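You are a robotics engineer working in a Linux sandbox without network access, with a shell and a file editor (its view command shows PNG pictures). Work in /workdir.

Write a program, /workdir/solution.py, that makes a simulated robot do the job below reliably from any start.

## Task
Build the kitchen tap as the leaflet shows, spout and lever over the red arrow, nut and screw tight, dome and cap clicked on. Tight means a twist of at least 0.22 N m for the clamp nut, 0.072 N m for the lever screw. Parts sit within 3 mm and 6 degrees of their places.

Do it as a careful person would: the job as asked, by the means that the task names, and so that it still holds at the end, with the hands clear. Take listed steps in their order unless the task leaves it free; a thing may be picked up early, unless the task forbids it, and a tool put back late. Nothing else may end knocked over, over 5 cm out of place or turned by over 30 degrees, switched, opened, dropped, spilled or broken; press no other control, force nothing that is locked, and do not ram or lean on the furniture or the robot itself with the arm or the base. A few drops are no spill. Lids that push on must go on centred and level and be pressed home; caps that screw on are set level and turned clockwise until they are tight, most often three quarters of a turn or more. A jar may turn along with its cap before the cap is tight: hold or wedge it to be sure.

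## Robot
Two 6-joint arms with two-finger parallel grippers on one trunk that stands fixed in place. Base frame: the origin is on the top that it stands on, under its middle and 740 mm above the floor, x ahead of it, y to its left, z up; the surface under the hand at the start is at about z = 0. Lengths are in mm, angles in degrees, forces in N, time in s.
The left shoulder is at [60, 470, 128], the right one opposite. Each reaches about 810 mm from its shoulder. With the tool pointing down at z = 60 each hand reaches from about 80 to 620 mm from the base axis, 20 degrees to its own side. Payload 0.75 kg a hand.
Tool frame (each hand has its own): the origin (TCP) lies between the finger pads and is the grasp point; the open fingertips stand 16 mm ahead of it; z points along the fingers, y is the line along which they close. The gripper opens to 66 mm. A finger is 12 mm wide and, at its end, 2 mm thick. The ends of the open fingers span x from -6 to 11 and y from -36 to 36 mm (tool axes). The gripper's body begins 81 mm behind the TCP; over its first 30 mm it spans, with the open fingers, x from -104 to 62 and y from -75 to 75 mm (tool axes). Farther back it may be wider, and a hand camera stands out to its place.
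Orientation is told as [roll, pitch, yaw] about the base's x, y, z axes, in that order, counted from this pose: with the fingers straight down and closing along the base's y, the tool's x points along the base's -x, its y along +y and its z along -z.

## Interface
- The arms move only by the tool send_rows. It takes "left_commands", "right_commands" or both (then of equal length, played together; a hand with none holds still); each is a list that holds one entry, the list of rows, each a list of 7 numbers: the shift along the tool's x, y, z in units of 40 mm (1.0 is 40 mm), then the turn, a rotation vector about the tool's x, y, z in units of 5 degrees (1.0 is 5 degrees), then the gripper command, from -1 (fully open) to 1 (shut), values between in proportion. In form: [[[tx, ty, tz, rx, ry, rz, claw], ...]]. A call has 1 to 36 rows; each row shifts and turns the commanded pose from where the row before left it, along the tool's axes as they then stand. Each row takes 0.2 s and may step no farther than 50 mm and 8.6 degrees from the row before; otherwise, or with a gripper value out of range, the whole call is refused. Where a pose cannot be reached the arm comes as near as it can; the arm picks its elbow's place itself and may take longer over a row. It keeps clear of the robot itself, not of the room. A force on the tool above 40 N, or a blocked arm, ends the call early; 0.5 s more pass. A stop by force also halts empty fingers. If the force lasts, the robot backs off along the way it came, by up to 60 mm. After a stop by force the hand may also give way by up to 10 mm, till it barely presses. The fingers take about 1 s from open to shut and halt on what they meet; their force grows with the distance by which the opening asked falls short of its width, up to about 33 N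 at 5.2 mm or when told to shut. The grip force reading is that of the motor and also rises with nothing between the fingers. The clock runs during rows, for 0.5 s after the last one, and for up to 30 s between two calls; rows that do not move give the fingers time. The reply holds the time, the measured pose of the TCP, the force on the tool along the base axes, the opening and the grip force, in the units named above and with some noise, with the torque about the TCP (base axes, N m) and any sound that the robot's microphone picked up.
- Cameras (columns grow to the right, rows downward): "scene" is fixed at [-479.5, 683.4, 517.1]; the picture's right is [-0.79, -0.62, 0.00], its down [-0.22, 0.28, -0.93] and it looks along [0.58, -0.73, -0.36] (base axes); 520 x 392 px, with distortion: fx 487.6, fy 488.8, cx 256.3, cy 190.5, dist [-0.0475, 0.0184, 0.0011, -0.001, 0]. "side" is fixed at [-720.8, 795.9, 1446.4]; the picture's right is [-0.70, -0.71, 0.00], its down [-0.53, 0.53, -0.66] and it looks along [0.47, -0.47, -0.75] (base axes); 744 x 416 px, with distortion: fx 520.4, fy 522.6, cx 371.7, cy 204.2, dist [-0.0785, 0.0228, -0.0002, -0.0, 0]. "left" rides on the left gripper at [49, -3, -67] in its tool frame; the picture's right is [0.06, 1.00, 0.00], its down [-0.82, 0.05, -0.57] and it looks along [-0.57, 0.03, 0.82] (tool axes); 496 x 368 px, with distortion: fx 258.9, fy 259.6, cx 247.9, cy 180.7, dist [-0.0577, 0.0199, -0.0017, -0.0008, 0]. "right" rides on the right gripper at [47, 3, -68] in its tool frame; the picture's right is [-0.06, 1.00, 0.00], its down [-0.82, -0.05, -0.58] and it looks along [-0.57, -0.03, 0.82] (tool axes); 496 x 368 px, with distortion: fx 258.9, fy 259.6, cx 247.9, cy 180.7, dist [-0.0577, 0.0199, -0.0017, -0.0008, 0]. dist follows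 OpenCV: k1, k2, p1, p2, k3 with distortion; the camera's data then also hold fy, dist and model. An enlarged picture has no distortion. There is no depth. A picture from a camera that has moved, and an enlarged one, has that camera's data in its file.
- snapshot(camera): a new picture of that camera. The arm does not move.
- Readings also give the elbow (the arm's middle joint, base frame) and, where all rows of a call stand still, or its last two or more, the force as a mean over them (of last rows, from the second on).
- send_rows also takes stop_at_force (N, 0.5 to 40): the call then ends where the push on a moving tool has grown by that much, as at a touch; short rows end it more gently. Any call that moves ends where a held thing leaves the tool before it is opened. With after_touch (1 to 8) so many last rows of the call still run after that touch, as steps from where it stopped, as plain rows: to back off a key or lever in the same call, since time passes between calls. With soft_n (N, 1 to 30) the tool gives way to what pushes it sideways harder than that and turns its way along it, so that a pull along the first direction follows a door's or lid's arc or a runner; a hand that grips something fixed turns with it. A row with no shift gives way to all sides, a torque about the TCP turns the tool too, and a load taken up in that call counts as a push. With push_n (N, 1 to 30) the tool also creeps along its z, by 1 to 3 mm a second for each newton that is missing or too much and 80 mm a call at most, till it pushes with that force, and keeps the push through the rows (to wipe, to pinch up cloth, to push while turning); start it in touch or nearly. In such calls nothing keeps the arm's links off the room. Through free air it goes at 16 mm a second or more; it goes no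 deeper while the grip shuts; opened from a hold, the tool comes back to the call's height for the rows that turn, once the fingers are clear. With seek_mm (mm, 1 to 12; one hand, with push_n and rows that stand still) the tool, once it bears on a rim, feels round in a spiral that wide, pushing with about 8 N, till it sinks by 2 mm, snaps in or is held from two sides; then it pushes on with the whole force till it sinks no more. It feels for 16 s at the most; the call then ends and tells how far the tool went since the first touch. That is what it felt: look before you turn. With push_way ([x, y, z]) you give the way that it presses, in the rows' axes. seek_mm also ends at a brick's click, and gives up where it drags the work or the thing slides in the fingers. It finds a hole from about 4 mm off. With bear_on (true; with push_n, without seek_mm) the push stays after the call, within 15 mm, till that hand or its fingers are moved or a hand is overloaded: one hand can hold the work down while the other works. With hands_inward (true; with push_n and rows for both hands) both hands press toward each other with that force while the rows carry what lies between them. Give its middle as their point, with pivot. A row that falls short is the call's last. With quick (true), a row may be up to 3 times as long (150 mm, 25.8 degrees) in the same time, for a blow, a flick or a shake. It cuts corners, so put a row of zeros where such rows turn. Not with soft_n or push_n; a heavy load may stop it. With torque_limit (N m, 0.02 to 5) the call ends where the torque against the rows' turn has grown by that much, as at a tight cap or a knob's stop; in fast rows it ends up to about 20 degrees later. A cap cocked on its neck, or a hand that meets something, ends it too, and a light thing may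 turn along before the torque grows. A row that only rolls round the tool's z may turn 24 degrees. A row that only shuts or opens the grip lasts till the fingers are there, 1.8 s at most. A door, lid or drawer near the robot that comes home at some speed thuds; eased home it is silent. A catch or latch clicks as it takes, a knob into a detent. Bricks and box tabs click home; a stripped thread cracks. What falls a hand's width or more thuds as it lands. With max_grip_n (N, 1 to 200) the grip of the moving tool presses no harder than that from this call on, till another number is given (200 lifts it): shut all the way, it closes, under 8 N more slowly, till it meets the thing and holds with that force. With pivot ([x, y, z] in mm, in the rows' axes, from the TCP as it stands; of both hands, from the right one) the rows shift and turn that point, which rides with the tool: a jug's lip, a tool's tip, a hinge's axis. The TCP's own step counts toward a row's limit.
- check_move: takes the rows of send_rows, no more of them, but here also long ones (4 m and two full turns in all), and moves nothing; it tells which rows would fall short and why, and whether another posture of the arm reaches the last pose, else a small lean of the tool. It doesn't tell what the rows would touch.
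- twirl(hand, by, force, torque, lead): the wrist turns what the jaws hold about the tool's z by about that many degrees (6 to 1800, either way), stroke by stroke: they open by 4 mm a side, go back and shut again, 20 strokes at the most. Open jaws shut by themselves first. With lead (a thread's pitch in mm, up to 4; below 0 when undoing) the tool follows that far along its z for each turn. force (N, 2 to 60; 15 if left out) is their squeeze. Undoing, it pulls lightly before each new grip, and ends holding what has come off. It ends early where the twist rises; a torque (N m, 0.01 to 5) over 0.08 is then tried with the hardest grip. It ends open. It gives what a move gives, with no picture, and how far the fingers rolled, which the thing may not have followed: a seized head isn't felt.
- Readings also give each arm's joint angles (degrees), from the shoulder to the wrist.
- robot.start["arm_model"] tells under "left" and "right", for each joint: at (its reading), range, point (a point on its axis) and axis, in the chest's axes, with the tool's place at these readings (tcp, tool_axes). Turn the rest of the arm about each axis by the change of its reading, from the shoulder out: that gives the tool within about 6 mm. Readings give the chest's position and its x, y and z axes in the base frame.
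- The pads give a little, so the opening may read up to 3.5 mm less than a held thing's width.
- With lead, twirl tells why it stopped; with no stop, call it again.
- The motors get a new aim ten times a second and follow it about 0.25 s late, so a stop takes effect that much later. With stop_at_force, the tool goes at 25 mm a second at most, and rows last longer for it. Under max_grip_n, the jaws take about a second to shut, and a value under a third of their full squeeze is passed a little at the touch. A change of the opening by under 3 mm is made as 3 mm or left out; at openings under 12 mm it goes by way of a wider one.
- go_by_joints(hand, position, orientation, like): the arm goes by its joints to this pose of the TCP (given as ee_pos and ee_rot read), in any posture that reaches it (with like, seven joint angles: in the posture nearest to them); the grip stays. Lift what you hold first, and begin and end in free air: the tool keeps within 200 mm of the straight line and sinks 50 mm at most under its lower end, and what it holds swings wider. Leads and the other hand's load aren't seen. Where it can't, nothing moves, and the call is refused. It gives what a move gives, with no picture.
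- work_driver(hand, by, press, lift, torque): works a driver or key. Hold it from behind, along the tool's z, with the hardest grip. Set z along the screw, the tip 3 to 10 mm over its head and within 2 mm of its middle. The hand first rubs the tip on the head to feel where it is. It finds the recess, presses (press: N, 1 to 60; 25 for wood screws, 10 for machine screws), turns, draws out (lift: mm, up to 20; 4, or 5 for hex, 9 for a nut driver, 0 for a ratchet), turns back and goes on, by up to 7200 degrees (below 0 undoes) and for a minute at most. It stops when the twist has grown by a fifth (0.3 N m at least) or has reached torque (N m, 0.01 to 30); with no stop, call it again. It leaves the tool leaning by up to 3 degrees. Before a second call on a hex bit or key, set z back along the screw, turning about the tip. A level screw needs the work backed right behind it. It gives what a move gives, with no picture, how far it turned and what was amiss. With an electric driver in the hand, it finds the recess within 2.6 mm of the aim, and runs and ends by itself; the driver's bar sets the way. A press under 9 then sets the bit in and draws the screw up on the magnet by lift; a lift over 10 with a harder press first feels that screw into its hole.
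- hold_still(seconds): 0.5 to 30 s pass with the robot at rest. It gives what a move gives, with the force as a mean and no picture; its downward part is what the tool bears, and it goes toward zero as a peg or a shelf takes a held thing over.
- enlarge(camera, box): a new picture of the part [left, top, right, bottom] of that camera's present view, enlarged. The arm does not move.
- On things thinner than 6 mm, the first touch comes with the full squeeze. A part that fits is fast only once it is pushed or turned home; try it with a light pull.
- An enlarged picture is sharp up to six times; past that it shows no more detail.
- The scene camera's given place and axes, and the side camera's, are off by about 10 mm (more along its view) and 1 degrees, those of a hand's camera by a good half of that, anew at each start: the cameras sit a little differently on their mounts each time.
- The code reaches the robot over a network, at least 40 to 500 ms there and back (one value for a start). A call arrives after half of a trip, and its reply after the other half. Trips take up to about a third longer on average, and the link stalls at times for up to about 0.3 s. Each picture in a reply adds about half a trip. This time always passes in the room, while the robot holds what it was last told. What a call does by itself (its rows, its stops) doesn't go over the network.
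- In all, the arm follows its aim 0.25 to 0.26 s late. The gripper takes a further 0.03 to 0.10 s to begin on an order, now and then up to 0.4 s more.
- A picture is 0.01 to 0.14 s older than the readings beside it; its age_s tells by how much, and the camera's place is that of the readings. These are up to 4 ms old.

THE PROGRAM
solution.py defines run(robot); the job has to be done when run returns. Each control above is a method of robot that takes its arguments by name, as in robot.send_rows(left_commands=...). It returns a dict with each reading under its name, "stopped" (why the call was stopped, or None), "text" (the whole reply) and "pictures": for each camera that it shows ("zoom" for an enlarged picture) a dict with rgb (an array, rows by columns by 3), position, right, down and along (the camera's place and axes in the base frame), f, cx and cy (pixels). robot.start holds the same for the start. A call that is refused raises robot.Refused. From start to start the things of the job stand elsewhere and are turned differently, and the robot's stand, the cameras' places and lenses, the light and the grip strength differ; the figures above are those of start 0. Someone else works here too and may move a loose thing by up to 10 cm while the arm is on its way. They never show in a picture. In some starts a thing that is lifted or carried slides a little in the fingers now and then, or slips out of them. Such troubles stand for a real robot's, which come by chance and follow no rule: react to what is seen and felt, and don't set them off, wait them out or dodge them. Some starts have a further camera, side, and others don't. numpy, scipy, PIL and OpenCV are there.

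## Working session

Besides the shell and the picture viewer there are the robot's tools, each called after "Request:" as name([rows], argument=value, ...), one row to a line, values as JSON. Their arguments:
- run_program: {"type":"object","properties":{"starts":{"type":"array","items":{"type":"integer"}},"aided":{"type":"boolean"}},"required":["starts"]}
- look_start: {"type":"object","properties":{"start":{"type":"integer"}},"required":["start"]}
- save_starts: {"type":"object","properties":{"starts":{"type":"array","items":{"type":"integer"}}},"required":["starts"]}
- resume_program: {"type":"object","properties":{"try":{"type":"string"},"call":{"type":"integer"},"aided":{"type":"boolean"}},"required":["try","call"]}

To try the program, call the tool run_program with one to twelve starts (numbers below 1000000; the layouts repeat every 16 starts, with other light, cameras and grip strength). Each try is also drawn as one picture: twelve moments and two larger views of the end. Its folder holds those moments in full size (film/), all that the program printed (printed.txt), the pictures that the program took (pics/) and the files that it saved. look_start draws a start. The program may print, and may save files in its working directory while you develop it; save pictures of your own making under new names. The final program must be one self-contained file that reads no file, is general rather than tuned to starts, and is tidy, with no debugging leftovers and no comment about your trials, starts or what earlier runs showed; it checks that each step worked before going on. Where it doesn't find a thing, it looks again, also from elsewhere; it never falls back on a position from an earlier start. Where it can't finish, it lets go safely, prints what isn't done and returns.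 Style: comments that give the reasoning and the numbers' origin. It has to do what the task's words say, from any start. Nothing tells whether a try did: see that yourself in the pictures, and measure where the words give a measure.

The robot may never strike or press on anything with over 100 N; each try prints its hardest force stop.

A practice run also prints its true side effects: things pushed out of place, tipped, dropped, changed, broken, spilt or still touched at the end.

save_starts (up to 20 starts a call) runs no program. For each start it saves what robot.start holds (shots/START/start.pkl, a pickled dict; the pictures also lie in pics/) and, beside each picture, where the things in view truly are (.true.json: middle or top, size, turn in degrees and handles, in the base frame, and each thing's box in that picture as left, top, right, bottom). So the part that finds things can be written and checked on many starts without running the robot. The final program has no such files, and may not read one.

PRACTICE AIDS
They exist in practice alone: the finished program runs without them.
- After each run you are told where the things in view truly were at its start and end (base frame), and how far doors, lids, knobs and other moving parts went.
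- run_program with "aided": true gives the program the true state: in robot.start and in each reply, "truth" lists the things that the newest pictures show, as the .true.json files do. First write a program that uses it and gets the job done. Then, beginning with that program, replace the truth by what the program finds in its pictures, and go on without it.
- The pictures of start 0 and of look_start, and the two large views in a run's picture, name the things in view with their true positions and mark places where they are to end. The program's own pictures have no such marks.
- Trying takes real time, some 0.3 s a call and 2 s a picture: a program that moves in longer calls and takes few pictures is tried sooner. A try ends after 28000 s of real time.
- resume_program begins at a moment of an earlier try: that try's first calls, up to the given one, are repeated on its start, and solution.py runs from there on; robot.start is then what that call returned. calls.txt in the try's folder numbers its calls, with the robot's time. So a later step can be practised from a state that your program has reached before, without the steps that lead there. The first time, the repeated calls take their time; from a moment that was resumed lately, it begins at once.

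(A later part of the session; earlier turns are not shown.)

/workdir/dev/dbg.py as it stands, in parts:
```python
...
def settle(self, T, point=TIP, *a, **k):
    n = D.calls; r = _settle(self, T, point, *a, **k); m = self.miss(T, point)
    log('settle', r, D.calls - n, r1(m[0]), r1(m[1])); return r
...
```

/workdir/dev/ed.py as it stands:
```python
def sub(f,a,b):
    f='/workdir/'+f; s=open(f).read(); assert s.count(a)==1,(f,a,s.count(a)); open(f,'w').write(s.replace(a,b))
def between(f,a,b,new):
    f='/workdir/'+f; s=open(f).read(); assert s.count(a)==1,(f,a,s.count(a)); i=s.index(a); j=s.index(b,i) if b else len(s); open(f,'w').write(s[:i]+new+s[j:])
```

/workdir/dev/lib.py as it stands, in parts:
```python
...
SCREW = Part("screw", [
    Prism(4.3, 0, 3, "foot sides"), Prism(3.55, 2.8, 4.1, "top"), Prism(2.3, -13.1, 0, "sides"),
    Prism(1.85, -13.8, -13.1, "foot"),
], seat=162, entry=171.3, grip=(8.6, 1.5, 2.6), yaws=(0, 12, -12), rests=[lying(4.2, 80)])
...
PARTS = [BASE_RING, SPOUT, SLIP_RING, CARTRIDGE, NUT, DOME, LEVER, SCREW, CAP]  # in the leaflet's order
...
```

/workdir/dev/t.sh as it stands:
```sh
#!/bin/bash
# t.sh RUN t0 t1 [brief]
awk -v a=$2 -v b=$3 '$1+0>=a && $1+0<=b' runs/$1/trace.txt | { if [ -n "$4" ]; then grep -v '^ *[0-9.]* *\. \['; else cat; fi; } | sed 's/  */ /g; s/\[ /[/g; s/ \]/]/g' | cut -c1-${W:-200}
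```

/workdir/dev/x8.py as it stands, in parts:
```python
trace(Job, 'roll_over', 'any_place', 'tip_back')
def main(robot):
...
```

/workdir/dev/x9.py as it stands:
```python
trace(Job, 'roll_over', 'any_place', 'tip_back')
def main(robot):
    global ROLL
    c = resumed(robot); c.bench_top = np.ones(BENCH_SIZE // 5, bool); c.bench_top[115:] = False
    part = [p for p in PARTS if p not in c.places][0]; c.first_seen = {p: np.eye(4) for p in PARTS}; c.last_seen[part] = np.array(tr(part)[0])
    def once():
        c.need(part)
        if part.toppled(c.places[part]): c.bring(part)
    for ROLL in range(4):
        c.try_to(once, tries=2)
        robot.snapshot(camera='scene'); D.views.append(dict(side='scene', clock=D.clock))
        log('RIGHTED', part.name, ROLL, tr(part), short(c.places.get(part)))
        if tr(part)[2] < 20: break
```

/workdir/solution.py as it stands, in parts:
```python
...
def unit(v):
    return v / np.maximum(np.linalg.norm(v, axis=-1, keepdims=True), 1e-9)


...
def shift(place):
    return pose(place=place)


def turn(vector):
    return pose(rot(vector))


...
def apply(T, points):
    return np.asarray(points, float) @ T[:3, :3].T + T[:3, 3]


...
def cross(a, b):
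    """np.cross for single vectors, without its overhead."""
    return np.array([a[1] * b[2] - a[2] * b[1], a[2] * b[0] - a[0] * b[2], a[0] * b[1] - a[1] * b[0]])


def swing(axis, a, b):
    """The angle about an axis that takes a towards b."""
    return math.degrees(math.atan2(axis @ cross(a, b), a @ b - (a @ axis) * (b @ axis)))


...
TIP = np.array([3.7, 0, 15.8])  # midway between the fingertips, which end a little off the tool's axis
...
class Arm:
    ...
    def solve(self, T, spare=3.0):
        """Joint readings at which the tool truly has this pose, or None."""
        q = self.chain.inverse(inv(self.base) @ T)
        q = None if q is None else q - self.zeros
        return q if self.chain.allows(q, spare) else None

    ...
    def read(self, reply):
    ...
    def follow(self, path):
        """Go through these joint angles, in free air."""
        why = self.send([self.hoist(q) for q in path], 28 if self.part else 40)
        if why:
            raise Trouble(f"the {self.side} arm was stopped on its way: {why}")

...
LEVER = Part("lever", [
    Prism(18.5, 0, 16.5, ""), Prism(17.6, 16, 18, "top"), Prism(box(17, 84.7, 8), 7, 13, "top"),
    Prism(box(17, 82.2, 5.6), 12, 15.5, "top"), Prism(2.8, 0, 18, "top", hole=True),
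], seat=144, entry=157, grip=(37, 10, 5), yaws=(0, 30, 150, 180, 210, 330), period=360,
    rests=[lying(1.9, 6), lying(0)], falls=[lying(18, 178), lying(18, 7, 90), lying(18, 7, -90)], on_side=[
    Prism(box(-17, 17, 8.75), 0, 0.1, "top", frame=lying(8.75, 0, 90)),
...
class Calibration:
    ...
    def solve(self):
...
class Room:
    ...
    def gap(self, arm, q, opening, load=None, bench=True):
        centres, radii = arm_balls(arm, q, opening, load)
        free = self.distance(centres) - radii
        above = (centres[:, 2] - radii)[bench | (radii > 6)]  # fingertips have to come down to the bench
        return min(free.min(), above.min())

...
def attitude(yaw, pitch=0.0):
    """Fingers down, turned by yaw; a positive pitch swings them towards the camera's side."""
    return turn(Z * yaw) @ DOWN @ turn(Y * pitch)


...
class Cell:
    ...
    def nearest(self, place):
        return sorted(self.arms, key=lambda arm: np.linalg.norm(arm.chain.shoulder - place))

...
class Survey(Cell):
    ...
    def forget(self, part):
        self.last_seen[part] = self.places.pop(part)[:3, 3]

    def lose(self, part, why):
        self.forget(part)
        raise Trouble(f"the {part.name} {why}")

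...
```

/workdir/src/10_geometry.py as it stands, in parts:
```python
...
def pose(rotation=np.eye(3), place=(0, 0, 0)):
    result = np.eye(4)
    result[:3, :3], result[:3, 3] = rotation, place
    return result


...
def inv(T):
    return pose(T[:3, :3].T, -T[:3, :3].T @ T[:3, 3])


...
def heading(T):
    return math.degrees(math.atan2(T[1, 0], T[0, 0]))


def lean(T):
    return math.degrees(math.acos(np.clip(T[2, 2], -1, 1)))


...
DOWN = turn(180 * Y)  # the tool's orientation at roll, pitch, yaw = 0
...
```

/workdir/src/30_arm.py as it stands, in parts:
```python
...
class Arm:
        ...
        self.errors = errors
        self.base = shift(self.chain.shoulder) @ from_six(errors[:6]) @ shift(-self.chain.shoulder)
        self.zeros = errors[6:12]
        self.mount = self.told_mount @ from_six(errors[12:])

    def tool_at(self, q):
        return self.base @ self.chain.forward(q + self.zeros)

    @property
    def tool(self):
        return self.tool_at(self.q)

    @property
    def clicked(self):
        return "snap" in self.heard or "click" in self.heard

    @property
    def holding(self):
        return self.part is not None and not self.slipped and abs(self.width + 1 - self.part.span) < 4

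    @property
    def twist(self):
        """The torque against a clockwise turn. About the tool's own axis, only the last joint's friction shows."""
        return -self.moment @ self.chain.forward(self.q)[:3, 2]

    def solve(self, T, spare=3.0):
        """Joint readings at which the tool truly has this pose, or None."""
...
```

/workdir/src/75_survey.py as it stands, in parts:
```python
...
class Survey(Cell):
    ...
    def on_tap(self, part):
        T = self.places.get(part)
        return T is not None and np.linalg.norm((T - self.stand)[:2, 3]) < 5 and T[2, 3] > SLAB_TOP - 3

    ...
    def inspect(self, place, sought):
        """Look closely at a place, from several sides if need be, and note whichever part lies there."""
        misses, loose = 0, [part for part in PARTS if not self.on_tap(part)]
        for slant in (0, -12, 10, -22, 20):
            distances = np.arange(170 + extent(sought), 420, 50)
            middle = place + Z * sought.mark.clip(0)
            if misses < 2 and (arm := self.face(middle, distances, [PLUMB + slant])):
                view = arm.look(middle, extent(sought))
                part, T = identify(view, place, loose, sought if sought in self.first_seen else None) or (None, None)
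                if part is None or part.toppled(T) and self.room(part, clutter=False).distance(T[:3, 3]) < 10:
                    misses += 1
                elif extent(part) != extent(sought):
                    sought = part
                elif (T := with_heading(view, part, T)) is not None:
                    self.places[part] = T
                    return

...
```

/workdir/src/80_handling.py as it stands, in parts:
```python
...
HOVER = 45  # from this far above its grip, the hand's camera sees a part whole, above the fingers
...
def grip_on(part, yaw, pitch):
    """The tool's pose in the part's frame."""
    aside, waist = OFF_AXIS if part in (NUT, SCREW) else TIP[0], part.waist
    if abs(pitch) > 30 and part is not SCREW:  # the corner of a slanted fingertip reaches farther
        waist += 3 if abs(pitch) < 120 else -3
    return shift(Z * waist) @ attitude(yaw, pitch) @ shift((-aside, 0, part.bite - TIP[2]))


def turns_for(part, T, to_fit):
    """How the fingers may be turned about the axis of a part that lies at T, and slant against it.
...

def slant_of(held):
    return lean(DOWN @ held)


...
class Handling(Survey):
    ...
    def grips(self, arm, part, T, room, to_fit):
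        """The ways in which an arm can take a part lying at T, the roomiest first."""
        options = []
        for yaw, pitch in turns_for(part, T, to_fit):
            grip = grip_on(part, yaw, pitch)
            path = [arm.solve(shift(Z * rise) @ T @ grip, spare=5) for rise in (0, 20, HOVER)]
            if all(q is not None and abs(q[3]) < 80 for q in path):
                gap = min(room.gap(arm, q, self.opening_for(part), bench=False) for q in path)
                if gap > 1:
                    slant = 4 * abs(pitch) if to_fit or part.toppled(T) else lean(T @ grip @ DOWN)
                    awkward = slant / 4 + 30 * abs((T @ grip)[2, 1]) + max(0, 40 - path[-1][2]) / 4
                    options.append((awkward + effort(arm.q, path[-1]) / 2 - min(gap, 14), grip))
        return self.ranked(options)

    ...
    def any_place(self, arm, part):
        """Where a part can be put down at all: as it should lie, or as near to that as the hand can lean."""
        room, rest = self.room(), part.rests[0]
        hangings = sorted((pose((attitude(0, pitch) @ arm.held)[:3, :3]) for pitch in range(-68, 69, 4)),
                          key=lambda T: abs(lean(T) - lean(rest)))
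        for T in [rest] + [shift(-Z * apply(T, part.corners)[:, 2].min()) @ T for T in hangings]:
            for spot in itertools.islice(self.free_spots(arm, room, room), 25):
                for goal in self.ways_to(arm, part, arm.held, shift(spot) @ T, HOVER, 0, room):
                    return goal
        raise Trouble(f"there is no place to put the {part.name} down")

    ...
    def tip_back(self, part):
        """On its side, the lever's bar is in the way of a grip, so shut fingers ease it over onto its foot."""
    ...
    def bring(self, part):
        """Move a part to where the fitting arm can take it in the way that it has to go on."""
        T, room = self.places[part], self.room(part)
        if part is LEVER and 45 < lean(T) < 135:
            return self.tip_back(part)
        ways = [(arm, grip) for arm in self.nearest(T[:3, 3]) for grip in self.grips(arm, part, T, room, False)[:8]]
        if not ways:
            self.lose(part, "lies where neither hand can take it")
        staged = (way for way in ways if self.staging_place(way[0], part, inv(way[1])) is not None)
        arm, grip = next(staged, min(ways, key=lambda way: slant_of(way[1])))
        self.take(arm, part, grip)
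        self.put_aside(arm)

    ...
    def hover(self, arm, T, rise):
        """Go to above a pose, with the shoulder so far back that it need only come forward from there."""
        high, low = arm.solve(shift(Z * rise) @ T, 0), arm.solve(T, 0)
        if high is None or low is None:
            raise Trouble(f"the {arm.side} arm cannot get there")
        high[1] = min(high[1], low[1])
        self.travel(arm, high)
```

```bash
cd /workdir && export OMP_NUM_THREADS=1; python3 - <<'E'
import sys; sys.path.insert(0,'/workdir/dev')
from ed import *
H='src/80_handling.py'
between(H,"    def tip_back(","    def bring(",'''    def tip_back(self, part):
        """On its side, the lever can only be held by its two faces; leant past its balance, it settles flat."""
        T, room = self.places[part], self.room(part)
        upward, foot = unit(T[:3, 2] * [1, 1, 0]), apply(T, Z * 9) * [1, 1, 0]
        for way, arm, yaw in itertools.product((1, -1), self.nearest(foot), (90, 270)):
            grip = shift(Z * 28) @ attitude(swing(Z, X, upward) + yaw) @ shift(-TIP)
            leant = [shift(foot + Z * 20) @ turn(cross(upward, Z) * way * angle) @ grip for angle in (0, 15, 30, 45)]
            path = [arm.solve(P, 6) for P in leant + [leant[-1] @ shift(-30 * Z)]]
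            if all(q is not None and room.gap(arm, q, 44, bench=False) > 12 for q in path):
                arm.opening = 44
                self.hover(arm, shift(foot) @ grip, HOVER)
                arm.settle(shift(foot) @ grip, across=2)
                arm.grip(0, max_grip_n=200)
                self.forget(part)
                arm.follow(path[:-1])
                arm.settle(shift(-11 * Z) @ leant[-1], across=3)
                arm.grip(34)
                return arm.follow(path[-1:])
        self.lose(part, "lies where neither hand can take it")

''')
E
python3 build.py dbg.py aid.py tr.py x5.py res.py x9.py; python3 -c "import ast;ast.parse(open('solution.py').read())"; cat src/20_chain.py | sed -n 1,80p
```

```text
# ---------------------------------------------------------------- kinematics

JOINTS = [0, 1, 3, 4, 5, 6]  # the third of the seven reported angles is a dummy


class Chain:
    """An arm as its motors report it: waist, shoulder, elbow and a spherical wrist."""

    def __init__(self, start, side):
        model = start["arm_model"][side]
        chest = pose(np.array(start["chest axes"]).T, start["chest position"])
        self.home = np.array(model["at"])[JOINTS]
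        self.low, self.high = np.array(model["range"])[JOINTS].T
        self.points = apply(chest, np.array(model["point"])[JOINTS])
        self.axes = unit(np.array(model["axis"])[JOINTS] @ chest[:3, :3].T)
        tool = chest @ pose(np.array(model["tool_axes"]).T, model["tcp"])
        self.tool = pose(Rotation.from_matrix(tool[:3, :3]).as_matrix(), tool[:3, 3])
        self.shoulder = self.points[1]
        self.wrist_in_tool = apply(inv(self.tool), self.points[4])

    def links(self, q):
        """How each link has moved since the start."""
        moved, result = np.eye(4), []
        for axis, point, angle in zip(self.axes, self.points, q - self.home):
            R = rot(axis * angle)
            moved = moved @ pose(R, point - R @ point)
            result.append(moved)
        return result

    def forward(self, q):
        return self.links(q)[-1] @ self.tool

    def inverse(self, T):
        """Joint angles for a pose, elbow up and wrist unflipped; None beyond reach."""
        a = self.axes
        upper, fore = self.points[2] - self.shoulder, self.points[4] - self.points[2]
        wrist = apply(T, self.wrist_in_tool) - self.shoulder
        bend = (wrist @ wrist - upper @ upper - fore @ fore) / (2 * math.sqrt((upper @ upper) * (fore @ fore)))
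        if abs(bend) > 1:
            return None
        d = np.zeros(6)
        d[0] = swing(a[0], upper + fore, wrist)
        d[2] = math.degrees(math.acos(bend)) - swing(a[2], upper, fore)
        waist, elbow = rot(a[0] * d[0]), rot(a[2] * d[2])
        d[1] = swing(a[1], upper + elbow @ fore, waist.T @ wrist)
        rest = (waist @ rot(a[1] * d[1]) @ elbow).T @ T[:3, :3] @ self.tool[:3, :3].T
        d[4] = math.degrees(math.acos(np.clip(a[3] @ rest @ self.tool[:3, 2], -1, 1)))
        at_home = swing(a[4], a[3], self.tool[:3, 2])
        d[4] = math.copysign(d[4], at_home) - at_home
        pitch = rot(a[4] * d[4])
        d[3] = swing(a[3], pitch @ a[5], rest @ a[5])
        d[5] = swing(a[5], a[4], (rot(a[3] * d[3]) @ pitch).T @ rest @ a[4])
        return wrap(self.home + d)

    def allows(self, q, spare=3.0):
        """Inside the joint ranges, and off the straight elbow (11 degrees) and the straight wrist."""
        return (q is not None and (q > self.low + spare).all() and (q < self.high - spare).all()
                and q[2] > 18 and q[4] > 14)
```

Request:
resume_program(try="034_start116", call=618, aided=true)

```text
start 116: the program ran to its end; ended at 1226 s after 126 calls; force stops 0; side effects: none; picture: runs/036_start116/film.png
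truly, at the start (base frame, mm): base ring middle [98.0, 230.0, 5.0], turned 92.0 degrees; tap spout middle [349.0, 307.0, 28.0], turned -32.0 degrees; slip ring middle [215.0, 270.0, 15.0], turned -90.0 degrees; tap cartridge middle [193.0, 91.0, 33.0], turned -93.0 degrees; tap lever middle [295.0, -158.0, 9.0], turned 119.0 degrees; clamp nut middle [149.0, -127.0, 7.0], turned -101.0 degrees; dome cover middle [57.0, -249.0, 12.0], turned 126.0 degrees; lever screw middle [235.0, -282.0, 3.0], turned 106.0 degrees; lever cap middle [369.0, -105.0, 5.0], turned 169.0 degrees; cross screwdriver middle [409.0, -235.0, 106.0], turned 92.0 degrees; leaflet middle [611.0, 69.0, 133.0], turned -86.0 degrees
truly, at the end (base frame, mm): base ring middle [280.0, 10.0, 55.0], turned -152.0 degrees; tap spout middle [281.0, 94.0, 101.0], turned -90.0 degrees; slip ring middle [280.0, 10.0, 109.0], turned -60.0 degrees; tap cartridge middle [280.0, 8.0, 124.0], turned -92.0 degrees; tap lever middle [143.0, 51.0, 15.0], turned -63.0 degrees; dome cover middle [280.0, 10.0, 124.0], turned -88.0 degrees; lever screw middle [235.0, -282.0, 3.0], turned 106.0 degrees; lever cap middle [369.0, -105.0, 5.0], turned 169.0 degrees; cross screwdriver middle [409.0, -235.0, 106.0], turned 92.0 degrees; leaflet middle [611.0, 69.0, 133.0], turned -86.0 degrees
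```

```bash
cd /workdir && W=200 dev/t.sh 036_start116 1000 1300 | grep -v -E 'locate|search|inspect' | grep -v -E 'BEST.*s0\.[0-5]' | head -50
```

```text
1037.9 BEST v6 screw Fit([333.3 -36.2 4.3] h-96.0 l80.0 s0.64 n43) mark [333.8 -31.3 3.4] true ([235.0, -282.0, 3.0], -74.0, 80, [-4.0, 11.0]) [('scre', 0.64), ('leve', 0.56), ('cap', 0.2)]
1046.2 BEST v8 screw Fit([329. -24.3 54.2] h-96.1 l80.0 s0.60 n35) mark [329.6 -19.4 53.4] true ([235.0, -282.0, 3.0], -74.0, 80, [-4.0, 11.0]) [('scre', 0.6), ('leve', 0.37), ('cap', 0.25)]
1061.9 BEST v10 lever Fit([145.8 14.2 18.8] h116.0 l89.9 s0.78 n64) mark [160.6 21.4 18.8] true ([143.0, 51.0, 15.0], 117.0, 90, [-10.0, 40.0]) [('leve', 0.78), ('scre', 0.57), ('cap', 0.5)]
1061.9 heading [145.8 14.2 18.8] h116.0 l89.9
1061.9 bring(lever) #26
1061.9 tip_back(lever) #26
1061.9 !! tip_back the lever lies where neither hand can take it
1061.9 !! bring the lever lies where neither hand can take it
1061.9 recover() #26
1067.7 grip [76.] 200 w 66.0 F [1. -3. 2.] tip [162.7 27.3 189.2]
1077.0 BEST v16 lever Fit([146.1 14.1 19.4] h116.1 l90.4 s0.74 n61) mark [160.9 21.3 19.3] true ([143.0, 51.0, 15.0], 117.0, 90, [-10.0, 40.0]) [('leve', 0.74), ('scre', 0.41), ('cap', 0.34)]
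1077.0 heading [146.1 14.1 19.4] h116.1 l90.4
1077.0 bring(lever) #37
1077.0 tip_back(lever) #37
1077.0 !! tip_back the lever lies where neither hand can take it
1077.0 !! bring the lever lies where neither hand can take it
1077.0 RIGHTED lever 0 ([143.0, 51.0, 15.0], 117.0, 90, [-10.0, 40.0]) None
1077.0 recover() #38
1083.5 grip [76.] 200 w 66.0 F [-3. 7. -3.] tip [162.2 19.8 198.]
1098.9 BEST v24 screw Fit([326. -5. 4.2] h87.7 l80.0 s0.60 n35) mark [325.8 -9.9 3.4] true ([235.0, -282.0, 3.0], -74.0, 80, [-4.0, 11.0]) [('scre', 0.6), ('leve', 0.52), ('cap', 0.27)]
1104.1 BEST v25 lever Fit([143.7 18.3 13.7] h116.8 l90.0 s0.76 n62) mark [158.4 25.8 13.7] true ([143.0, 51.0, 15.0], 117.0, 90, [-10.0, 40.0]) [('leve', 0.76), ('scre', 0.6), ('cap', 0.49)]
1104.1 heading [143.7 18.3 13.7] h116.8 l90.0
1104.1 bring(lever) #53
1104.1 tip_back(lever) #53
1104.1 !! tip_back the lever lies where neither hand can take it
1104.1 !! bring the lever lies where neither hand can take it
1104.1 recover() #53
1109.2 grip [76.] 200 w 66.0 F [-1. 2. -1.] tip [164.3 22.7 179.7]
1128.6 BEST v33 lever Fit([145.5 14. 18.9] h116.5 l91.1 s0.76 n62) mark [160.3 21.3 18.6] true ([143.0, 51.0, 15.0], 117.0, 90, [-10.0, 40.0]) [('leve', 0.76), ('scre', 0.58), ('cap', 0.48)]
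1128.6 heading [145.5 14. 18.9] h116.5 l91.1
1128.6 bring(lever) #68
1128.6 tip_back(lever) #68
1128.6 !! tip_back the lever lies where neither hand can take it
1128.6 !! bring the lever lies where neither hand can take it
1128.6 RIGHTED lever 1 ([143.0, 51.0, 15.0], 117.0, 90, [-10.0, 40.0]) None
1128.6 recover() #69
1134.1 grip [76.] 200 w 66.0 F [-2. 5. -2.] tip [165. 24.2 179.9]
1143.2 BEST v40 lever Fit([146.1 14. 14.5] h116.2 l90.3 s0.74 n61) mark [160.9 21.3 14.4] true ([143.0, 51.0, 15.0], 117.0, 90, [-10.0, 40.0]) [('leve', 0.74), ('cap', 0.59), ('scre', 0.5)]
1143.2 heading [146.1 14. 14.5] h116.2 l90.3
1143.2 bring(lever) #80
1143.2 tip_back(lever) #80
1143.2 !! tip_back the lever lies where neither hand can take it
1143.2 !! bring the lever lies where neither hand can take it
1143.2 recover() #80
1148.4 grip [76.] 200 w 66.0 F [1. -3. 3.] tip [160.9 22.7 195.2]
1168.5 BEST v48 lever Fit([143.4 18.3 13.6] h116.8 l90.4 s0.76 n62) mark [158.1 25.8 13.4] true ([143.0, 51.0, 15.0], 117.0, 90, [-10.0, 40.0]) [('leve', 0.76), ('scre', 0.59), ('cap', 0.52)]
1168.5 heading [143.4 18.3 13.6] h116.8 l90.4
1168.5 bring(lever) #95
1168.5 tip_back(lever) #95
1168.5 !! tip_back the lever lies where neither hand can take it
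```

```bash
cd /workdir && export OMP_NUM_THREADS=1; python3 - <<'E'
import sys; sys.path.insert(0,'/workdir/dev')
from ed import *
H='src/80_handling.py'
between(H,"    def tip_back(","    def bring(",'')
sub(H,"""        if part is LEVER and 45 < lean(T) < 135:
            return self.tip_back(part)
""","")
sub(H,'''def slant_of(held):''','''def grips_for(part, T, to_fit):
    if part is LEVER and 45 < lean(T) < 135 and not to_fit:  # on its side, only the hub's two faces are free
        over_hub = shift(apply(T, Z * 9) * [1, 1, 0] + Z * 28)
        return [inv(T) @ over_hub @ attitude(heading(T) + yaw) @ shift(-TIP) for yaw in (0, 180)]
    return [grip_on(part, yaw, pitch) for yaw, pitch in turns_for(part, T, to_fit)]


def slant_of(held):''')
sub(H,"""        for yaw, pitch in turns_for(part, T, to_fit):
            grip = grip_on(part, yaw, pitch)
""","""        for grip in grips_for(part, T, to_fit):
""")
sub(H,"slant = 4 * abs(pitch) if","slant = 4 * slant_of(grip) if")
sub(H,"""        room, rest = self.room(), part.rests[0]
        hangings = sorted((pose((attitude(0, pitch) @ arm.held)[:3, :3]) for pitch in range(-68, 69, 4)),
""","""        room, rest, axis = self.room(), part.rests[0], X if arm.by_faces else Y
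        hangings = sorted((pose((DOWN @ turn(axis * angle) @ arm.held)[:3, :3]) for angle in range(-68, 69, 4)),
""")
A='src/30_arm.py'
sub(A,"""    @property
    def holding(self):
        return self.part is not None and not self.slipped and abs(self.width + 1 - self.part.span) < 4
""","""    @property
    def by_faces(self):
        \"\"\"Whether the part is held by its top and its foot, and not by its wall.\"\"\"
        return abs(self.held[1, 2]) > 0.7

    @property
    def holding(self):
        if self.part is None or self.slipped:
            return False
        return abs(self.width + 1 - (self.part.corners[:, 2].max() if self.by_faces else self.part.span)) < 4
""")
E
grep -n "def heading" -A4 src/10_geometry.py; sed -i "s/, 'tip_back')/)/" dev/x9.py dev/x8.py
python3 build.py dbg.py aid.py tr.py x5.py res.py x9.py; python3 -c "import ast;ast.parse(open('solution.py').read())"
```

```text
57:def heading(T):
58-    return math.degrees(math.atan2(T[1, 0], T[0, 0]))
59-
60-
61-def lean(T):
```

Request:
resume_program(try="034_start116", call=618, aided=true)

```text
start 116: the program ran to its end; ended at 1131 s after 61 calls; force stops 0; side effects: none; picture: runs/037_start116/film.png
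truly, at the start (base frame, mm): base ring middle [98.0, 230.0, 5.0], turned 92.0 degrees; tap spout middle [349.0, 307.0, 28.0], turned -32.0 degrees; slip ring middle [215.0, 270.0, 15.0], turned -90.0 degrees; tap cartridge middle [193.0, 91.0, 33.0], turned -93.0 degrees; tap lever middle [295.0, -158.0, 9.0], turned 119.0 degrees; clamp nut middle [149.0, -127.0, 7.0], turned -101.0 degrees; dome cover middle [57.0, -249.0, 12.0], turned 126.0 degrees; lever screw middle [235.0, -282.0, 3.0], turned 106.0 degrees; lever cap middle [369.0, -105.0, 5.0], turned 169.0 degrees; cross screwdriver middle [409.0, -235.0, 106.0], turned 92.0 degrees; leaflet middle [611.0, 69.0, 133.0], turned -86.0 degrees
truly, at the end (base frame, mm): base ring middle [280.0, 10.0, 55.0], turned -152.0 degrees; tap spout middle [281.0, 94.0, 101.0], turned -90.0 degrees; slip ring middle [280.0, 10.0, 109.0], turned -60.0 degrees; tap cartridge middle [280.0, 8.0, 124.0], turned -92.0 degrees; tap lever middle [145.0, 94.0, 7.0], turned 123.0 degrees; dome cover middle [280.0, 10.0, 124.0], turned -88.0 degrees; lever screw middle [235.0, -282.0, 3.0], turned 106.0 degrees; lever cap middle [369.0, -105.0, 5.0], turned 169.0 degrees; cross screwdriver middle [409.0, -235.0, 106.0], turned 92.0 degrees
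```

```bash
cd /workdir && W=200 dev/t.sh 037_start116 1000 1300 brief | grep -v -E 'locate|search|inspect' | grep -v -E 'BEST.*s0\.[0-5]' | head -30
```

```text
1038.8 BEST v6 screw Fit([333.2 -36.2 4.2] h-95.9 l80.0 s0.64 n43) mark [333.7 -31.3 3.4] true ([235.0, -282.0, 3.0], -74.0, 80, [-4.0, 11.0]) [('scre', 0.64), ('leve', 0.5), ('cap', 0.34)]
1065.4 BEST v10 lever Fit([143.7 18.1 13.4] h116.6 l90.2 s0.76 n62) mark [158.4 25.5 13.3] true ([143.0, 51.0, 15.0], 117.0, 90, [-10.0, 40.0]) [('leve', 0.76), ('scre', 0.58), ('cap', 0.47)]
1065.4 heading [143.7 18.1 13.4] h116.6 l90.2
1065.4 bring(lever) #26
1065.4 take(left,lever,[-6.4 30. 8.9] h5.2 l89.8) #26
1073.8 relook(left,lever) #27
1073.8 BEST v11 lever Fit([146.5 15.3 18.7] h116.8 l90.0 s0.69 n36) mark [161.3 22.7 18.7] true ([143.0, 51.0, 15.0], 117.0, 90, [-10.0, 40.0]) [('leve', 0.69)]
1073.8 heading [146.5 15.3 18.7] h116.8 l90.0
1079.6 settle True 4 [0.2 -0.4 -0.2] [-0.1 0. 0.2]
1087.4 sink 33.9 n 7 miss [-0.3 -0.4 1.2] [-0.1 -0.2 -0.3] F [1. -3. 2.]
1089.5 grip [0.] 200 w 17.3 F [1. -2. 4.] tip [156.9 16. 32.3]
1091.4 hold change [0. 0. 0. 0. 0. 0.] w 17.3 true ([143.0, 54.0, 45.0], 117.0, 93, [20.0, 69.0])
1091.4 put_aside(left) #41
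1091.4 any_place(left,lever) #41
1091.4 any_place -> [120. 120. 10.4] h-49.3 l34.4
1091.4 set_down(left,[120. 120. 10.4] h-49.3 l34.4) #41
1107.5 hold change [0. 0. 0. 0. 0. 0.] w 17.2 true ([141.0, 91.0, 59.0], -55.0, 36, [37.0, 82.0])
1111.4 settle True 3 [0.4 -1.6 0.9] [-0.3 0.1 -0.]
1124.9 sink 9.4 n 12 miss [-1.6 1.2 -1.4] [0.5 0.2 -0.1] F [2. 0. 7.]
1124.9 let_go(left) #58
1127.9 grip [53.] 200 w 53.2 F [1. -1. 0.] tip [122.6 126.4 26.2]
1130.2 RIGHTED lever 0 ([145.0, 94.0, 7.0], -57.0, 6, [-7.0, 22.0]) None
1130.2 cpu 23
```

```bash
cd /workdir && export OMP_NUM_THREADS=1; python3 - <<'E'
import sys; sys.path.insert(0,'/workdir/dev')
from ed import *
H='src/80_handling.py'
sub(H,"shift(apply(T, Z * 9) * [1, 1, 0] + Z * 28)","shift(apply(T, Z * 9) + Z * 8)")
S='src/75_survey.py'
sub(S,"        misses, loose = 0, [part for part in PARTS if not self.on_tap(part)]\n","        misses, loose = 0, [part for part in PARTS if part is sought or not (part is SCREW or self.on_tap(part))]\n")
E
cat src/00_head.py src/10_geometry.py src/45_shapes.py src/50_calib.py src/72_bench.py; cat build.py
```

```text
"""Builds the kitchen tap."""
import collections
import contextlib
import copy
import functools
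import itertools
import math

import cv2
import numpy as np
from scipy import ndimage
from scipy.spatial import cKDTree
from scipy.spatial.transform import Rotation


# ---------------------------------------------------------------- geometry
# Poses are 4x4 matrices, lengths mm, angles degrees.

X, Y, Z = np.eye(3)


def unit(v):
    return v / np.maximum(np.linalg.norm(v, axis=-1, keepdims=True), 1e-9)


def wrap(angle, period=360):
    return (angle + period / 2) % period - period / 2


def rot(vector):
    return cv2.Rodrigues(np.radians(np.asarray(vector, float)))[0]


def rotvec(matrix):
    sine = (matrix[[2, 0, 1], [1, 2, 0]] - matrix[[1, 2, 0], [2, 0, 1]]) / 2
    size = max(math.sqrt(sine @ sine), 1e-12)
    return sine / size * math.degrees(math.atan2(size, (matrix[:3, :3].trace() - 1) / 2))


def pose(rotation=np.eye(3), place=(0, 0, 0)):
    result = np.eye(4)
    result[:3, :3], result[:3, 3] = rotation, place
    return result


def shift(place):
    return pose(place=place)


def turn(vector):
    return pose(rot(vector))


def inv(T):
    return pose(T[:3, :3].T, -T[:3, :3].T @ T[:3, 3])


def apply(T, points):
    return np.asarray(points, float) @ T[:3, :3].T + T[:3, 3]


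def from_six(six):
    return pose(rot(six[:3]), six[3:])


def to_six(T):
    return np.r_[rotvec(T), T[:3, 3]]


def heading(T):
    return math.degrees(math.atan2(T[1, 0], T[0, 0]))


def lean(T):
    return math.degrees(math.acos(np.clip(T[2, 2], -1, 1)))


def compass(angles):
    a = np.radians(angles)
    return np.stack([np.cos(a), np.sin(a), np.zeros_like(a)], -1)


def cross(a, b):
    """np.cross for single vectors, without its overhead."""
    return np.array([a[1] * b[2] - a[2] * b[1], a[2] * b[0] - a[0] * b[2], a[0] * b[1] - a[1] * b[0]])


def swing(axis, a, b):
    """The angle about an axis that takes a towards b."""
    return math.degrees(math.atan2(axis @ cross(a, b), a @ b - (a @ axis) * (b @ axis)))


def jacobian(function, x, step=1e-3):
    value = function(x)
    return value, np.array([(function(x + e * step) - value) / step for e in np.eye(len(x))]).T


DOWN = turn(180 * Y)  # the tool's orientation at roll, pitch, yaw = 0


class Trouble(Exception):
    """A step did not work out; its caller may try again in another way."""


# ---------------------------------------------------------------- the stand and the hand

# The stand's frame lies on the bench under the tap body, with x along the red arrow.
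SLAB_TOP, SLAB_BACK, SLAB_FRONT, SLAB_SIDE, SLAB_BEVEL = 50.0, -74.5, 75.5, 55.0, 2.5
BODY_RADIUS, BODY_TOP = 20.5, 124.0
ARROW = np.c_[[67.1, 50.9, 50.9, 37.5, 37.5, 50.9, 50.9], [0, 16, 5.3, 5.3, -5.3, -5.3, -16], [SLAB_TOP] * 7]


def stand_outline(eye):
    outline = Outline()
    for a, b in zip(ARROW, np.roll(ARROW, -1, 0)):
        outline.line(a, b, cross(b - a, Z), RED, int(np.linalg.norm(b - a) / 2.4))
    corners = np.array([(SLAB_FRONT, SLAB_SIDE, SLAB_TOP), (SLAB_BACK, SLAB_SIDE, SLAB_TOP),
                        (SLAB_BACK, -SLAB_SIDE, SLAB_TOP), (SLAB_FRONT, -SLAB_SIDE, SLAB_TOP)])
    for a, b in zip(corners, np.roll(corners, -1, 0)):
        outward = unit(cross(b - a, Z))
        behind = (a - eye) @ outward
        if behind > 0:  # only the far edges stand out against the bench
            bevel = SLAB_BEVEL * (outward if behind > eye[2] - SLAB_TOP else Z)
            outline.line(a - bevel, b - bevel, outward, PALE, 20)
    # Drop what the body hides: lines of sight that pass through it below its top.
    sight = outline.points[:, None] + (eye - outline.points)[:, None] * \
        np.linspace(0, (BODY_TOP + 2 - SLAB_TOP) / max(eye[2] - SLAB_TOP, 80), 30)[:, None]
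    outline.keep(np.hypot(sight[..., 0], sight[..., 1]).min(1) > BODY_RADIUS + 2)
    outline.flanks(BODY_RADIUS, SLAB_TOP, BODY_TOP, eye, YELLOW, 16)
    facing = swing(Z, X, eye)
    spread = math.degrees(math.acos(min(1.0, BODY_RADIUS / math.hypot(*eye[:2]))))
    far_rim = facing + np.linspace(spread + 6, 354 - spread, 30)
    outline.circle(BODY_RADIUS, BODY_TOP, YELLOW, far_rim[np.abs(wrap(far_rim - 180)) > 16])  # but for the notch
    if spread > 50:
        outline.circle(BODY_RADIUS, SLAB_TOP, YELLOW, facing + np.linspace(6 - spread, spread - 6, 20))
    return outline


# A fingertip ends 15.8 mm ahead of the TCP and spans x from -1.3 to 8.7, so its middle is off the tool's axis.
TIP_Z, TIP_FAR, TIP_NEAR, TIP_THICKNESS = 15.8, -1.3, 8.7, 1.6
FINGER_TAPER = [0.38, 0.2, 0.11, 0.42]  # growth per mm behind the tip: far side, camera side, inner face, back


def finger_section(width, back):
    """Corners of the +y finger some mm behind its tip: far inner, near inner, near outer, far outer."""
    far, near = TIP_FAR - FINGER_TAPER[0] * back, TIP_NEAR + FINGER_TAPER[1] * back
    inner = width / 2 + FINGER_TAPER[2] * back
    outer = width / 2 + TIP_THICKNESS + FINGER_TAPER[3] * min(back, 56)
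    return np.c_[[far, near, near, far], [inner, inner, outer, outer], np.full(4, TIP_Z - back)]


def finger_solids(width):
    """Each finger as two convex pieces: the blade, and the knuckle beside the camera."""
    blade = np.vstack([finger_section(width, back) for back in (0, 56, 75)])
    knuckle = np.vstack([finger_section(width, 54), finger_section(width, 64) + 9 * X,
                         finger_section(width, 76) + 6 * X])
    return [solid * [1, side, 1] for solid in (blade, knuckle) for side in (1, -1)]


def finger_outline(width):
    outline = Outline()
    for side in (1, -1):
        tip, root = (finger_section(width, back) * [1, side, 1] for back in (0, 14))
        outline.line(tip[0], tip[1], -side * Y, DARK, 14)
        outline.line(tip[0], root[0], -side * Y, DARK, 14)
        outline.line(tip[2], root[2], X, DARK, 14)
    return outline


# ---------------------------------------------------------------- calibration

def colour_masks(view):
    """Where a picture is brass-yellow and where it is red, by ratios, which the light changes little."""
    r, g, b = view.smooth().transpose(2, 0, 1) + 4
    return (b < 0.55 * r) & (b < 0.66 * g) & (g > 0.6 * r), (g < 0.56 * r) & (b < 0.62 * r) & (b > 0.72 * g)


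def fit_stand(view, expected, reach):
    """The stand's pose as this view has it, sought within reach (mm) of the expected one."""
    camera = view.camera
    middle = apply(expected, Z * SLAB_TOP)
    scale = np.linalg.norm(middle - camera[:3, 3]) / view.f
    span = int(reach / scale) + 1
    found = [np.pad(mask.astype(np.float32), span) for mask in colour_masks(view)]
    overlay = Overlay(view, camera, stand_outline, view.fingers())
    starts = []
    for roll in (-8, -4, 0, 4, 8):  # the wrist's zero errors also turn the picture
        T = shift(middle) @ turn(unit(middle - camera[:3, 3]) * roll) @ shift(-middle) @ expected
        drawn = [view.mask_of([apply(inv(camera) @ T, solid)]).astype(np.float32) for solid in (BODY.hull, ARROW)]
        votes = sum(cv2.matchTemplate(a, b - 0.6 * cv2.blur(b, (31, 31)), cv2.TM_CCORR) / (b.sum() + 300)
                    for a, b in zip(found, drawn))
        _, score, _, best = cv2.minMaxLoc(votes)
        starts.append((score, shift(camera[:3, :2] @ (np.array(best) - span) * scale) @ T))
    starts = [T for _, T in sorted(starts, key=lambda s: -s[0])[:2]]
    fits = [refine([overlay], T, T, [4] * 3 + [15] * 3, (12, 9, 6, 4, 3, 2, 1.5)) for T in starts]
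    return max(fits, key=lambda fit: fit.count)


def red_patches(view):
    """Where a picture shows red patches of about the arrow's size (400 mm2), if they lie on the slab."""
    _, _, stats, middles = cv2.connectedComponentsWithStats(colour_masks(view)[1].astype(np.uint8))
    for area, middle in zip(stats[1:, cv2.CC_STAT_AREA], view.on_level(middles[1:], SLAB_TOP)):
        depth = apply(inv(view.camera), middle)[2]
        if 150 < area * (depth / view.f) ** 2 < 800 and depth < 600:
            yield middle


def spot_stand(view):
    """The stand's pose if this picture shows it: the red arrow, pointing away from the brass body."""
    def likeness(T):
        drawn = [view.mask_of([apply(inv(view.camera) @ T, solid)]) for solid in (BODY.hull, ARROW)]
        return sum((a * b).sum() / (b.sum() + 20) for a, b in zip(masks, drawn))

    masks = colour_masks(view)
    for middle in red_patches(view):
        guess = max((shift(middle) @ turn(Z * yaw) @ shift(-ARROW.mean(0)) for yaw in range(0, 360, 10)), key=likeness)
        if likeness(guess) > 1 and convincing(fit := fit_stand(view, guess, 20)):
            return fit.pose
    return None


def convincing(fit):
    return fit.share > 0.7 and fit.count > 70


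def fit_fingers(view, reach):
    """The tool's pose in the camera's frame, from the two fingertips."""
    overlay = Overlay(view, np.eye(4), lambda eye: finger_outline(view.width), np.zeros(view.rgb.shape[:2]))
    expected = inv(view.arm.mount)
    starts = [overlay.slide(shift(Z * depth) @ expected, reach) for depth in range(-reach, reach + 1, 2)]
    starts = [T for T, _ in sorted(starts, key=lambda s: -s[1])[:4]]
    fits = [refine([overlay], T, expected, [0.6] * 3 + [12] * 3, (5, 3, 2, 1.5)) for T in starts]
    return max(fits, key=lambda fit: fit.count)


class Calibration:
    """Finds both arms' errors and the stand's pose from all sightings of the stand and of the fingers."""

    def __init__(self, arms, stand):
        self.arms, self.stand = arms, stand
        self.sightings = []

    def note(self, arm, q, in_camera, information, floor):
        """floor is the error (degrees, mm) left however sharp the picture is: gear play and flex."""
        doubt = np.linalg.inv(information + 1e-4 * np.eye(6)) + np.diag(np.repeat(floor, 3) ** 2)
        self.sightings.append((arm, q, in_camera, np.linalg.cholesky(np.linalg.inv(doubt)).T))

    def add_stand(self, view, reach):
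        fit = fit_stand(view, self.stand, reach)
        good = convincing(fit)
        if good:
            self.note(view.arm, view.q, inv(view.camera) @ fit.pose, fit.information, (0.08, 0.25))
            self.solve()
        return good

    def add_fingers(self, view, reach):
        fit = fit_fingers(view, reach)
        good = fit.share > 0.8 and fit.count > 65
        if good:
            self.note(view.arm, None, fit.pose, fit.information, (0.15, 0.1))
            self.solve()
        return good

    def adopt(self, x):
        self.stand = pose(rot(Z * x[2]), (x[0], x[1], 0))
        for arm, errors in zip(self.arms, x[3:].reshape(2, -1)):
            arm.set_errors(errors)

    def misses(self, x):
        self.adopt(x)
        result = []
        for arm, q, in_camera, weight in self.sightings:
            expected = inv(arm.mount) if q is None else inv(arm.tool_at(q) @ arm.mount) @ self.stand
            result.append(weight @ to_six(inv(in_camera) @ expected))
        return np.concatenate(result)

    def solve(self):
        x = np.concatenate([self.stand[:2, 3], [heading(self.stand)]] + [arm.errors for arm in self.arms])
        prior = np.diag(np.r_[0, 0, 0, np.tile(ERROR_SPREAD ** -2, 2)])
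        for tolerance in (300, 20, 4):  # first let a new sighting pull, then discount any that disagrees
            miss, slope = jacobian(self.misses, x, 0.01)
            weights = np.repeat(1 / (1 + (miss.reshape(-1, 6) ** 2).sum(1) / tolerance ** 2), 6)
            x = x - np.linalg.solve(slope.T * weights @ slope + prior + 1e-6 * np.eye(len(x)),
                                    slope.T @ (weights * miss) + prior @ x)
        self.adopt(x)


# ---------------------------------------------------------------- the bench, from many pictures

BENCH_CORNER, BENCH_SIZE = np.array([-40, -560]), np.array([760, 1120])  # as far as the arms reach
CUBE = np.array([5, 5, 8])  # the grain of the map of obstacles
TALLEST = 216  # the driver in its holder; only the leaflet is higher
LEAFLET_SIDE, LEAFLET_TOP, LEAFLET_SLOPE = 212, 266, 0.56  # an A3 sheet that leans back by 30 degrees


def tint(view):
    """The ratio of blue to red, which shadows hardly change."""
    r, _, b = np.log(view.smooth() + 3).transpose(2, 0, 1)
    return b - r


def carve(views, cubes, known):
    """For each cube, how many pictures show the bare bench through it, and how many an unknown thing."""
    votes = np.zeros((3, len(cubes)), np.uint8)
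    for arm in {view.arm for view in views}:
        own = [view for view in views if view.arm is arm]
        counts, tints = np.histogram(np.concatenate([tint(v)[v.fingers() == 0] for v in own]), np.arange(-1, 1, 0.02))
        bench = tints[ndimage.gaussian_filter1d(counts * 1.0, 3).argmax()]
        for view in own:
            bare = np.abs(tint(view) - bench) < 0.17  # half of the way to grey
            kind = np.where(cv2.erode(cv2.medianBlur(bare.astype(np.uint8), 5), None), 1, 2)
            solids = [apply(inv(view.camera), solid) for solid in known]
            covered = view.mask_of([solid for solid in solids if solid[:, 2].min() > 20])
            kind[(view.fingers() | cv2.dilate(covered, None, iterations=4)) > 0] = 0
            for first in range(0, len(cubes), 50000):  # in batches, to save memory
                at = np.round(view.project(cubes[first:first + 50000])).astype(int)
                seen = np.flatnonzero(view.shows(at))
                votes[kind[at[seen, 1], at[seen, 0]], first + seen] += 1
    return votes[1:]


def find_leaflet(floor, bare, covered):
    """The middle of the leaflet's foot, with x to its back: a line with bare bench before and beside it."""
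    patch = grid(*[np.arange(-55, 56) * CUBE[0]] * 2, 0).reshape(111, 111, 3)
    options = []
    for yaw in range(0, 360, 2):
        behind, along, _ = np.moveaxis(patch @ rot(Z * yaw), -1, 0)
        under, round_it = ((np.abs(along) < LEAFLET_SIDE + more) & (behind > -more) & (behind < 40) for more in (0, 30))
        round_it &= ~under
        votes = cv2.filter2D(covered * 1.0 - bare, -1, under / under.sum() - round_it / round_it.sum(),
                             borderType=cv2.BORDER_CONSTANT) * (floor @ compass(yaw) > 0)  # it faces the robot
        options.append((votes.max(), yaw, shift(floor.reshape(-1, 3)[votes.argmax()]) @ turn(Z * yaw)))
    score, _, foot = max(options)
    return foot if score > 1.2 else None  # a perfect match has 2


def map_clutter(views, known, body):
    """Points on all that stands on the bench besides the known solids and the robot, and where parts can lie."""
    axes = [np.arange(low, high, step) for low, high, step in
            zip(np.r_[BENCH_CORNER, 0], np.r_[BENCH_CORNER + BENCH_SIZE, TALLEST + 1], CUBE)]
    cubes = grid(*axes).reshape(*map(len, axes), 3)
    through, stopped = carve(views, cubes.reshape(-1, 3), known).reshape(2, *cubes.shape[:3])
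    filled, floor = through <= stopped / 8, cubes[:, :, 0]  # one picture in nine may err; what none shows is filled
    bare = ~filled[..., 0]
    top = cv2.fillConvexPoly(np.zeros(bare.shape, np.uint8), cv2.convexHull(np.argwhere(bare)[:, ::-1]), 1) > 0
    wall = grid(floor[top, 0].max(), axes[1][::4], np.arange(0, 700, 20))  # may stand right behind the bench
    top = ndimage.binary_erosion(top, iterations=3) & (Room(body * [1, 1, 0]).distance(floor) > 20)
    leaflet, face = find_leaflet(floor, bare, ~bare & (stopped[..., 0] > 0)), np.zeros((0, 3))
    if leaflet is not None:
        face = grid(0, np.linspace(-LEAFLET_SIDE, LEAFLET_SIDE, 54), np.linspace(0, LEAFLET_TOP, 36))
        face = apply(leaflet, face + X * face[:, 2:] * LEAFLET_SLOPE)
        behind, along, _ = np.moveaxis(apply(inv(leaflet), floor), -1, 0)
        top &= (behind < -8) | (np.abs(along) > LEAFLET_SIDE + 10 + np.where(bare, 0, behind / 2))
    filled[..., 0] &= top & ndimage.binary_closing(~bare & (stopped[..., 0] > 0), iterations=3)  # also under a part
    for level in range(1, filled.shape[2]):  # nothing floats, or juts out past its own foot
        filled[..., level] &= filled[..., 0] & ndimage.binary_dilation(filled[..., level - 1])
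    # Paint marks are flat, but carve no better than low blocks. Both are sunk a little, so that they
    # keep parts from being put there, yet not fingers from coming down. What is under 20 mm wide counts so.
    solid = filled & ndimage.binary_opening(filled[..., 0], np.ones((5, 5)))[..., None]
    return np.vstack([wall, face, cubes[solid & ~ndimage.binary_erosion(solid)], floor[filled[..., 0]] - 3 * Z]), top


def edge_field(image, seen):
    """Each pixel's edge as a vector at twice its angle, so that light on dark adds to dark on light."""
    dy, dx = (cv2.Sobel(image, -1, *d) / 8 for d in ((1, 0), (0, 1)))
    xx, xy, yy = (np.einsum("ijk,ijk->ij", a, b) for a, b in ((dx, dx), (dx, dy), (dy, dy)))
    strongest = cv2.dilate(xx + yy, None) + 25 * max(0.5, np.median((xx + yy)[seen]))
    return np.dstack([xx - yy, 2 * xy]) / strongest[..., None]


def specks(image, seen):
    """How far each pixel is unlike its surroundings, and how far darker, which paint and scratches never are."""
    around = cv2.medianBlur(image.astype(np.uint8), 27) + 0.5
    off = (image - around) / (around.mean(-1, keepdims=True) + 2)
    return np.dstack([3 * np.linalg.norm(off, axis=-1), -6 * off.mean(-1)]).clip(0, 1)


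def laid_over(views, measure, height):
    """The mean of a measure over pictures warped as if from straight above, a pixel to the mm.

    They agree only on what lies at the height for which they are warped.
    """
    total = np.zeros((*BENCH_SIZE, 3), np.float32)
    for view in views:
        corners = view.on_level(grid((0, 1), (0, 1), 0)[:, :2] * view.size, height)[:, :2] - BENCH_CORNER
        low, high = (c.clip(0, BENCH_SIZE - 1).astype(int) for c in (corners.min(0), corners.max(0)))
        lens = np.c_[X * view.f, Y * view.f, np.r_[view.centre, 1]]
        warp = lens @ inv(view.camera)[:3] @ shift(np.r_[BENCH_CORNER + low, height])[:, [1, 0, 3]]
        flat, seen = (cv2.warpPerspective(image, warp, (high + 1 - low)[::-1], flags=cv2.WARP_INVERSE_MAP | cv2.INTER_LINEAR)
                      for image in (view.smooth(), 255 - 255 * view.fingers()))
        seen = cv2.erode(seen, None) == 255
        if seen.any():
            total[low[0]:high[0] + 1, low[1]:high[1] + 1] += np.dstack([measure(flat, seen), seen]) * seen[..., None]
    return cv2.split(total[..., :2] / (total[..., 2:] + 0.2))


def likelihood(views, part, rest):
    """For each place on the bench, how much it looks as if the part lay there so."""
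    def weighed(field, *kernels):
        return [cv2.filter2D(layer, -1, kernel) for layer, kernel in zip(field, kernels)]

    (x, y), votes = np.mgrid[-32:33, -32:33], 0
    if part is SCREW:  # a speck of 19 by 7 mm with some shadow, on plain ground
        field = laid_over(views, specks, rest[2, 3])
        for c, s, _ in compass(np.arange(0, 180, 20)):
            off = np.hypot((np.abs(x * c + y * s) - 6).clip(0), y * c - x * s)
            core, wider, ground = (m / m.sum() for m in (off < 3.5, off < 5.5, np.abs(off - 8.5) < 2.5))
            unlike, darker = weighed(field, core - 1.5 * ground, wider - ground)
            votes = np.maximum(votes, np.minimum(unlike, 0.4) + 2 * np.minimum(darker, 0.15))
        return votes
    rims = [(np.linalg.norm(piece.rim[0], axis=1).mean(), apply(rest, Z * piece.high)[2])
            for piece in part.pieces if "top" in piece.edges and len(piece.corners) >= 12]
    for radius, height in rims:
        ring, twice = np.exp(-0.5 * (np.hypot(x, y) - radius) ** 2), 2 * np.arctan2(y, x)
        votes += sum(weighed(laid_over(views, edge_field, height), ring * np.cos(twice), ring * np.sin(twice)))
    return votes / sum(2 * np.pi * radius for radius, _ in rims)


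def likely_places(views, part, levels):
    """Scores and places where the part may lie. True places mostly score over 0.65."""
    for level, rest in itertools.product(levels, part.rests):
        votes = likelihood(views, part, shift(Z * level) @ rest)
        for at in np.argwhere((votes > 0.4) & (votes == cv2.dilate(votes, np.ones((21, 21))))):
            yield votes[tuple(at)], np.r_[BENCH_CORNER + at, level]


def changed_places(views, known, room):
    """Scores and places where the bench was bare, but no longer is."""
    floor = grid(*[np.arange(low, low + size, 5) for low, size in zip(BENCH_CORNER, BENCH_SIZE)], 12)
    through, stopped = carve(views, floor, known)
    votes = cv2.GaussianBlur(((stopped > through) & (room.distance(floor) > 18)).reshape(BENCH_SIZE // 5) * 0.65, (0, 0), 2)
    for at in np.flatnonzero((votes > 0.18) & (votes == cv2.dilate(votes, np.ones((7, 7))))):  # the cap gives 0.25
        yield votes.flat[at], floor[at] * [1, 1, 0]
import sys,glob
src=''.join(open(f).read() for f in sorted(glob.glob('/workdir/src/*.py')))
open('/workdir/dev/lib.py','w').write(src)
open('/workdir/solution.py','w').write(src+''.join('\n'+open('/workdir/dev/'+f).read() for f in sys.argv[1:]))
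```

```bash
cd /workdir && export OMP_NUM_THREADS=1; python3 - <<'E'
import sys; sys.path.insert(0,'/workdir/dev')
from ed import *
sub('src/00_head.py','"""Builds the kitchen tap."""','''"""Builds the kitchen tap: base ring, spout, slip ring, cartridge, clamp nut, dome, lever, screw, cap.

The parts fit with about 1 mm of play, while the arms' readings are off by several. So the program
first looks at the tap's stand from many postures, and solves for each arm's errors. It then maps
the bench and finds the parts by their outlines. The arm nearer to the tap fits them all, and the
other one brings what lies too far off. Each part is measured before it is taken, in the fingers
and on the tap; one that was moved, slipped or fell over is sought again and stood up.

The wrist turns the nut and the screw till they bear more than the twist that is asked. The screw
is turned by the fingers, since neither arm reaches high enough to hold the driver over it.

Sizes of parts and of the hand are measured from pictures. Lengths are mm, angles degrees, forces N.
"""''')
sub('src/10_geometry.py',"# Poses are 4x4 matrices, lengths mm, angles degrees.","# Poses are 4x4 matrices.")
E
python3 build.py dbg.py aid.py tr.py x5.py; timeout 550 python3 dev/smoke.py 0 2>&1 | tail -5 | cut -c1-200
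```

```text
1354.2  cpu 81
The tap is built.
```

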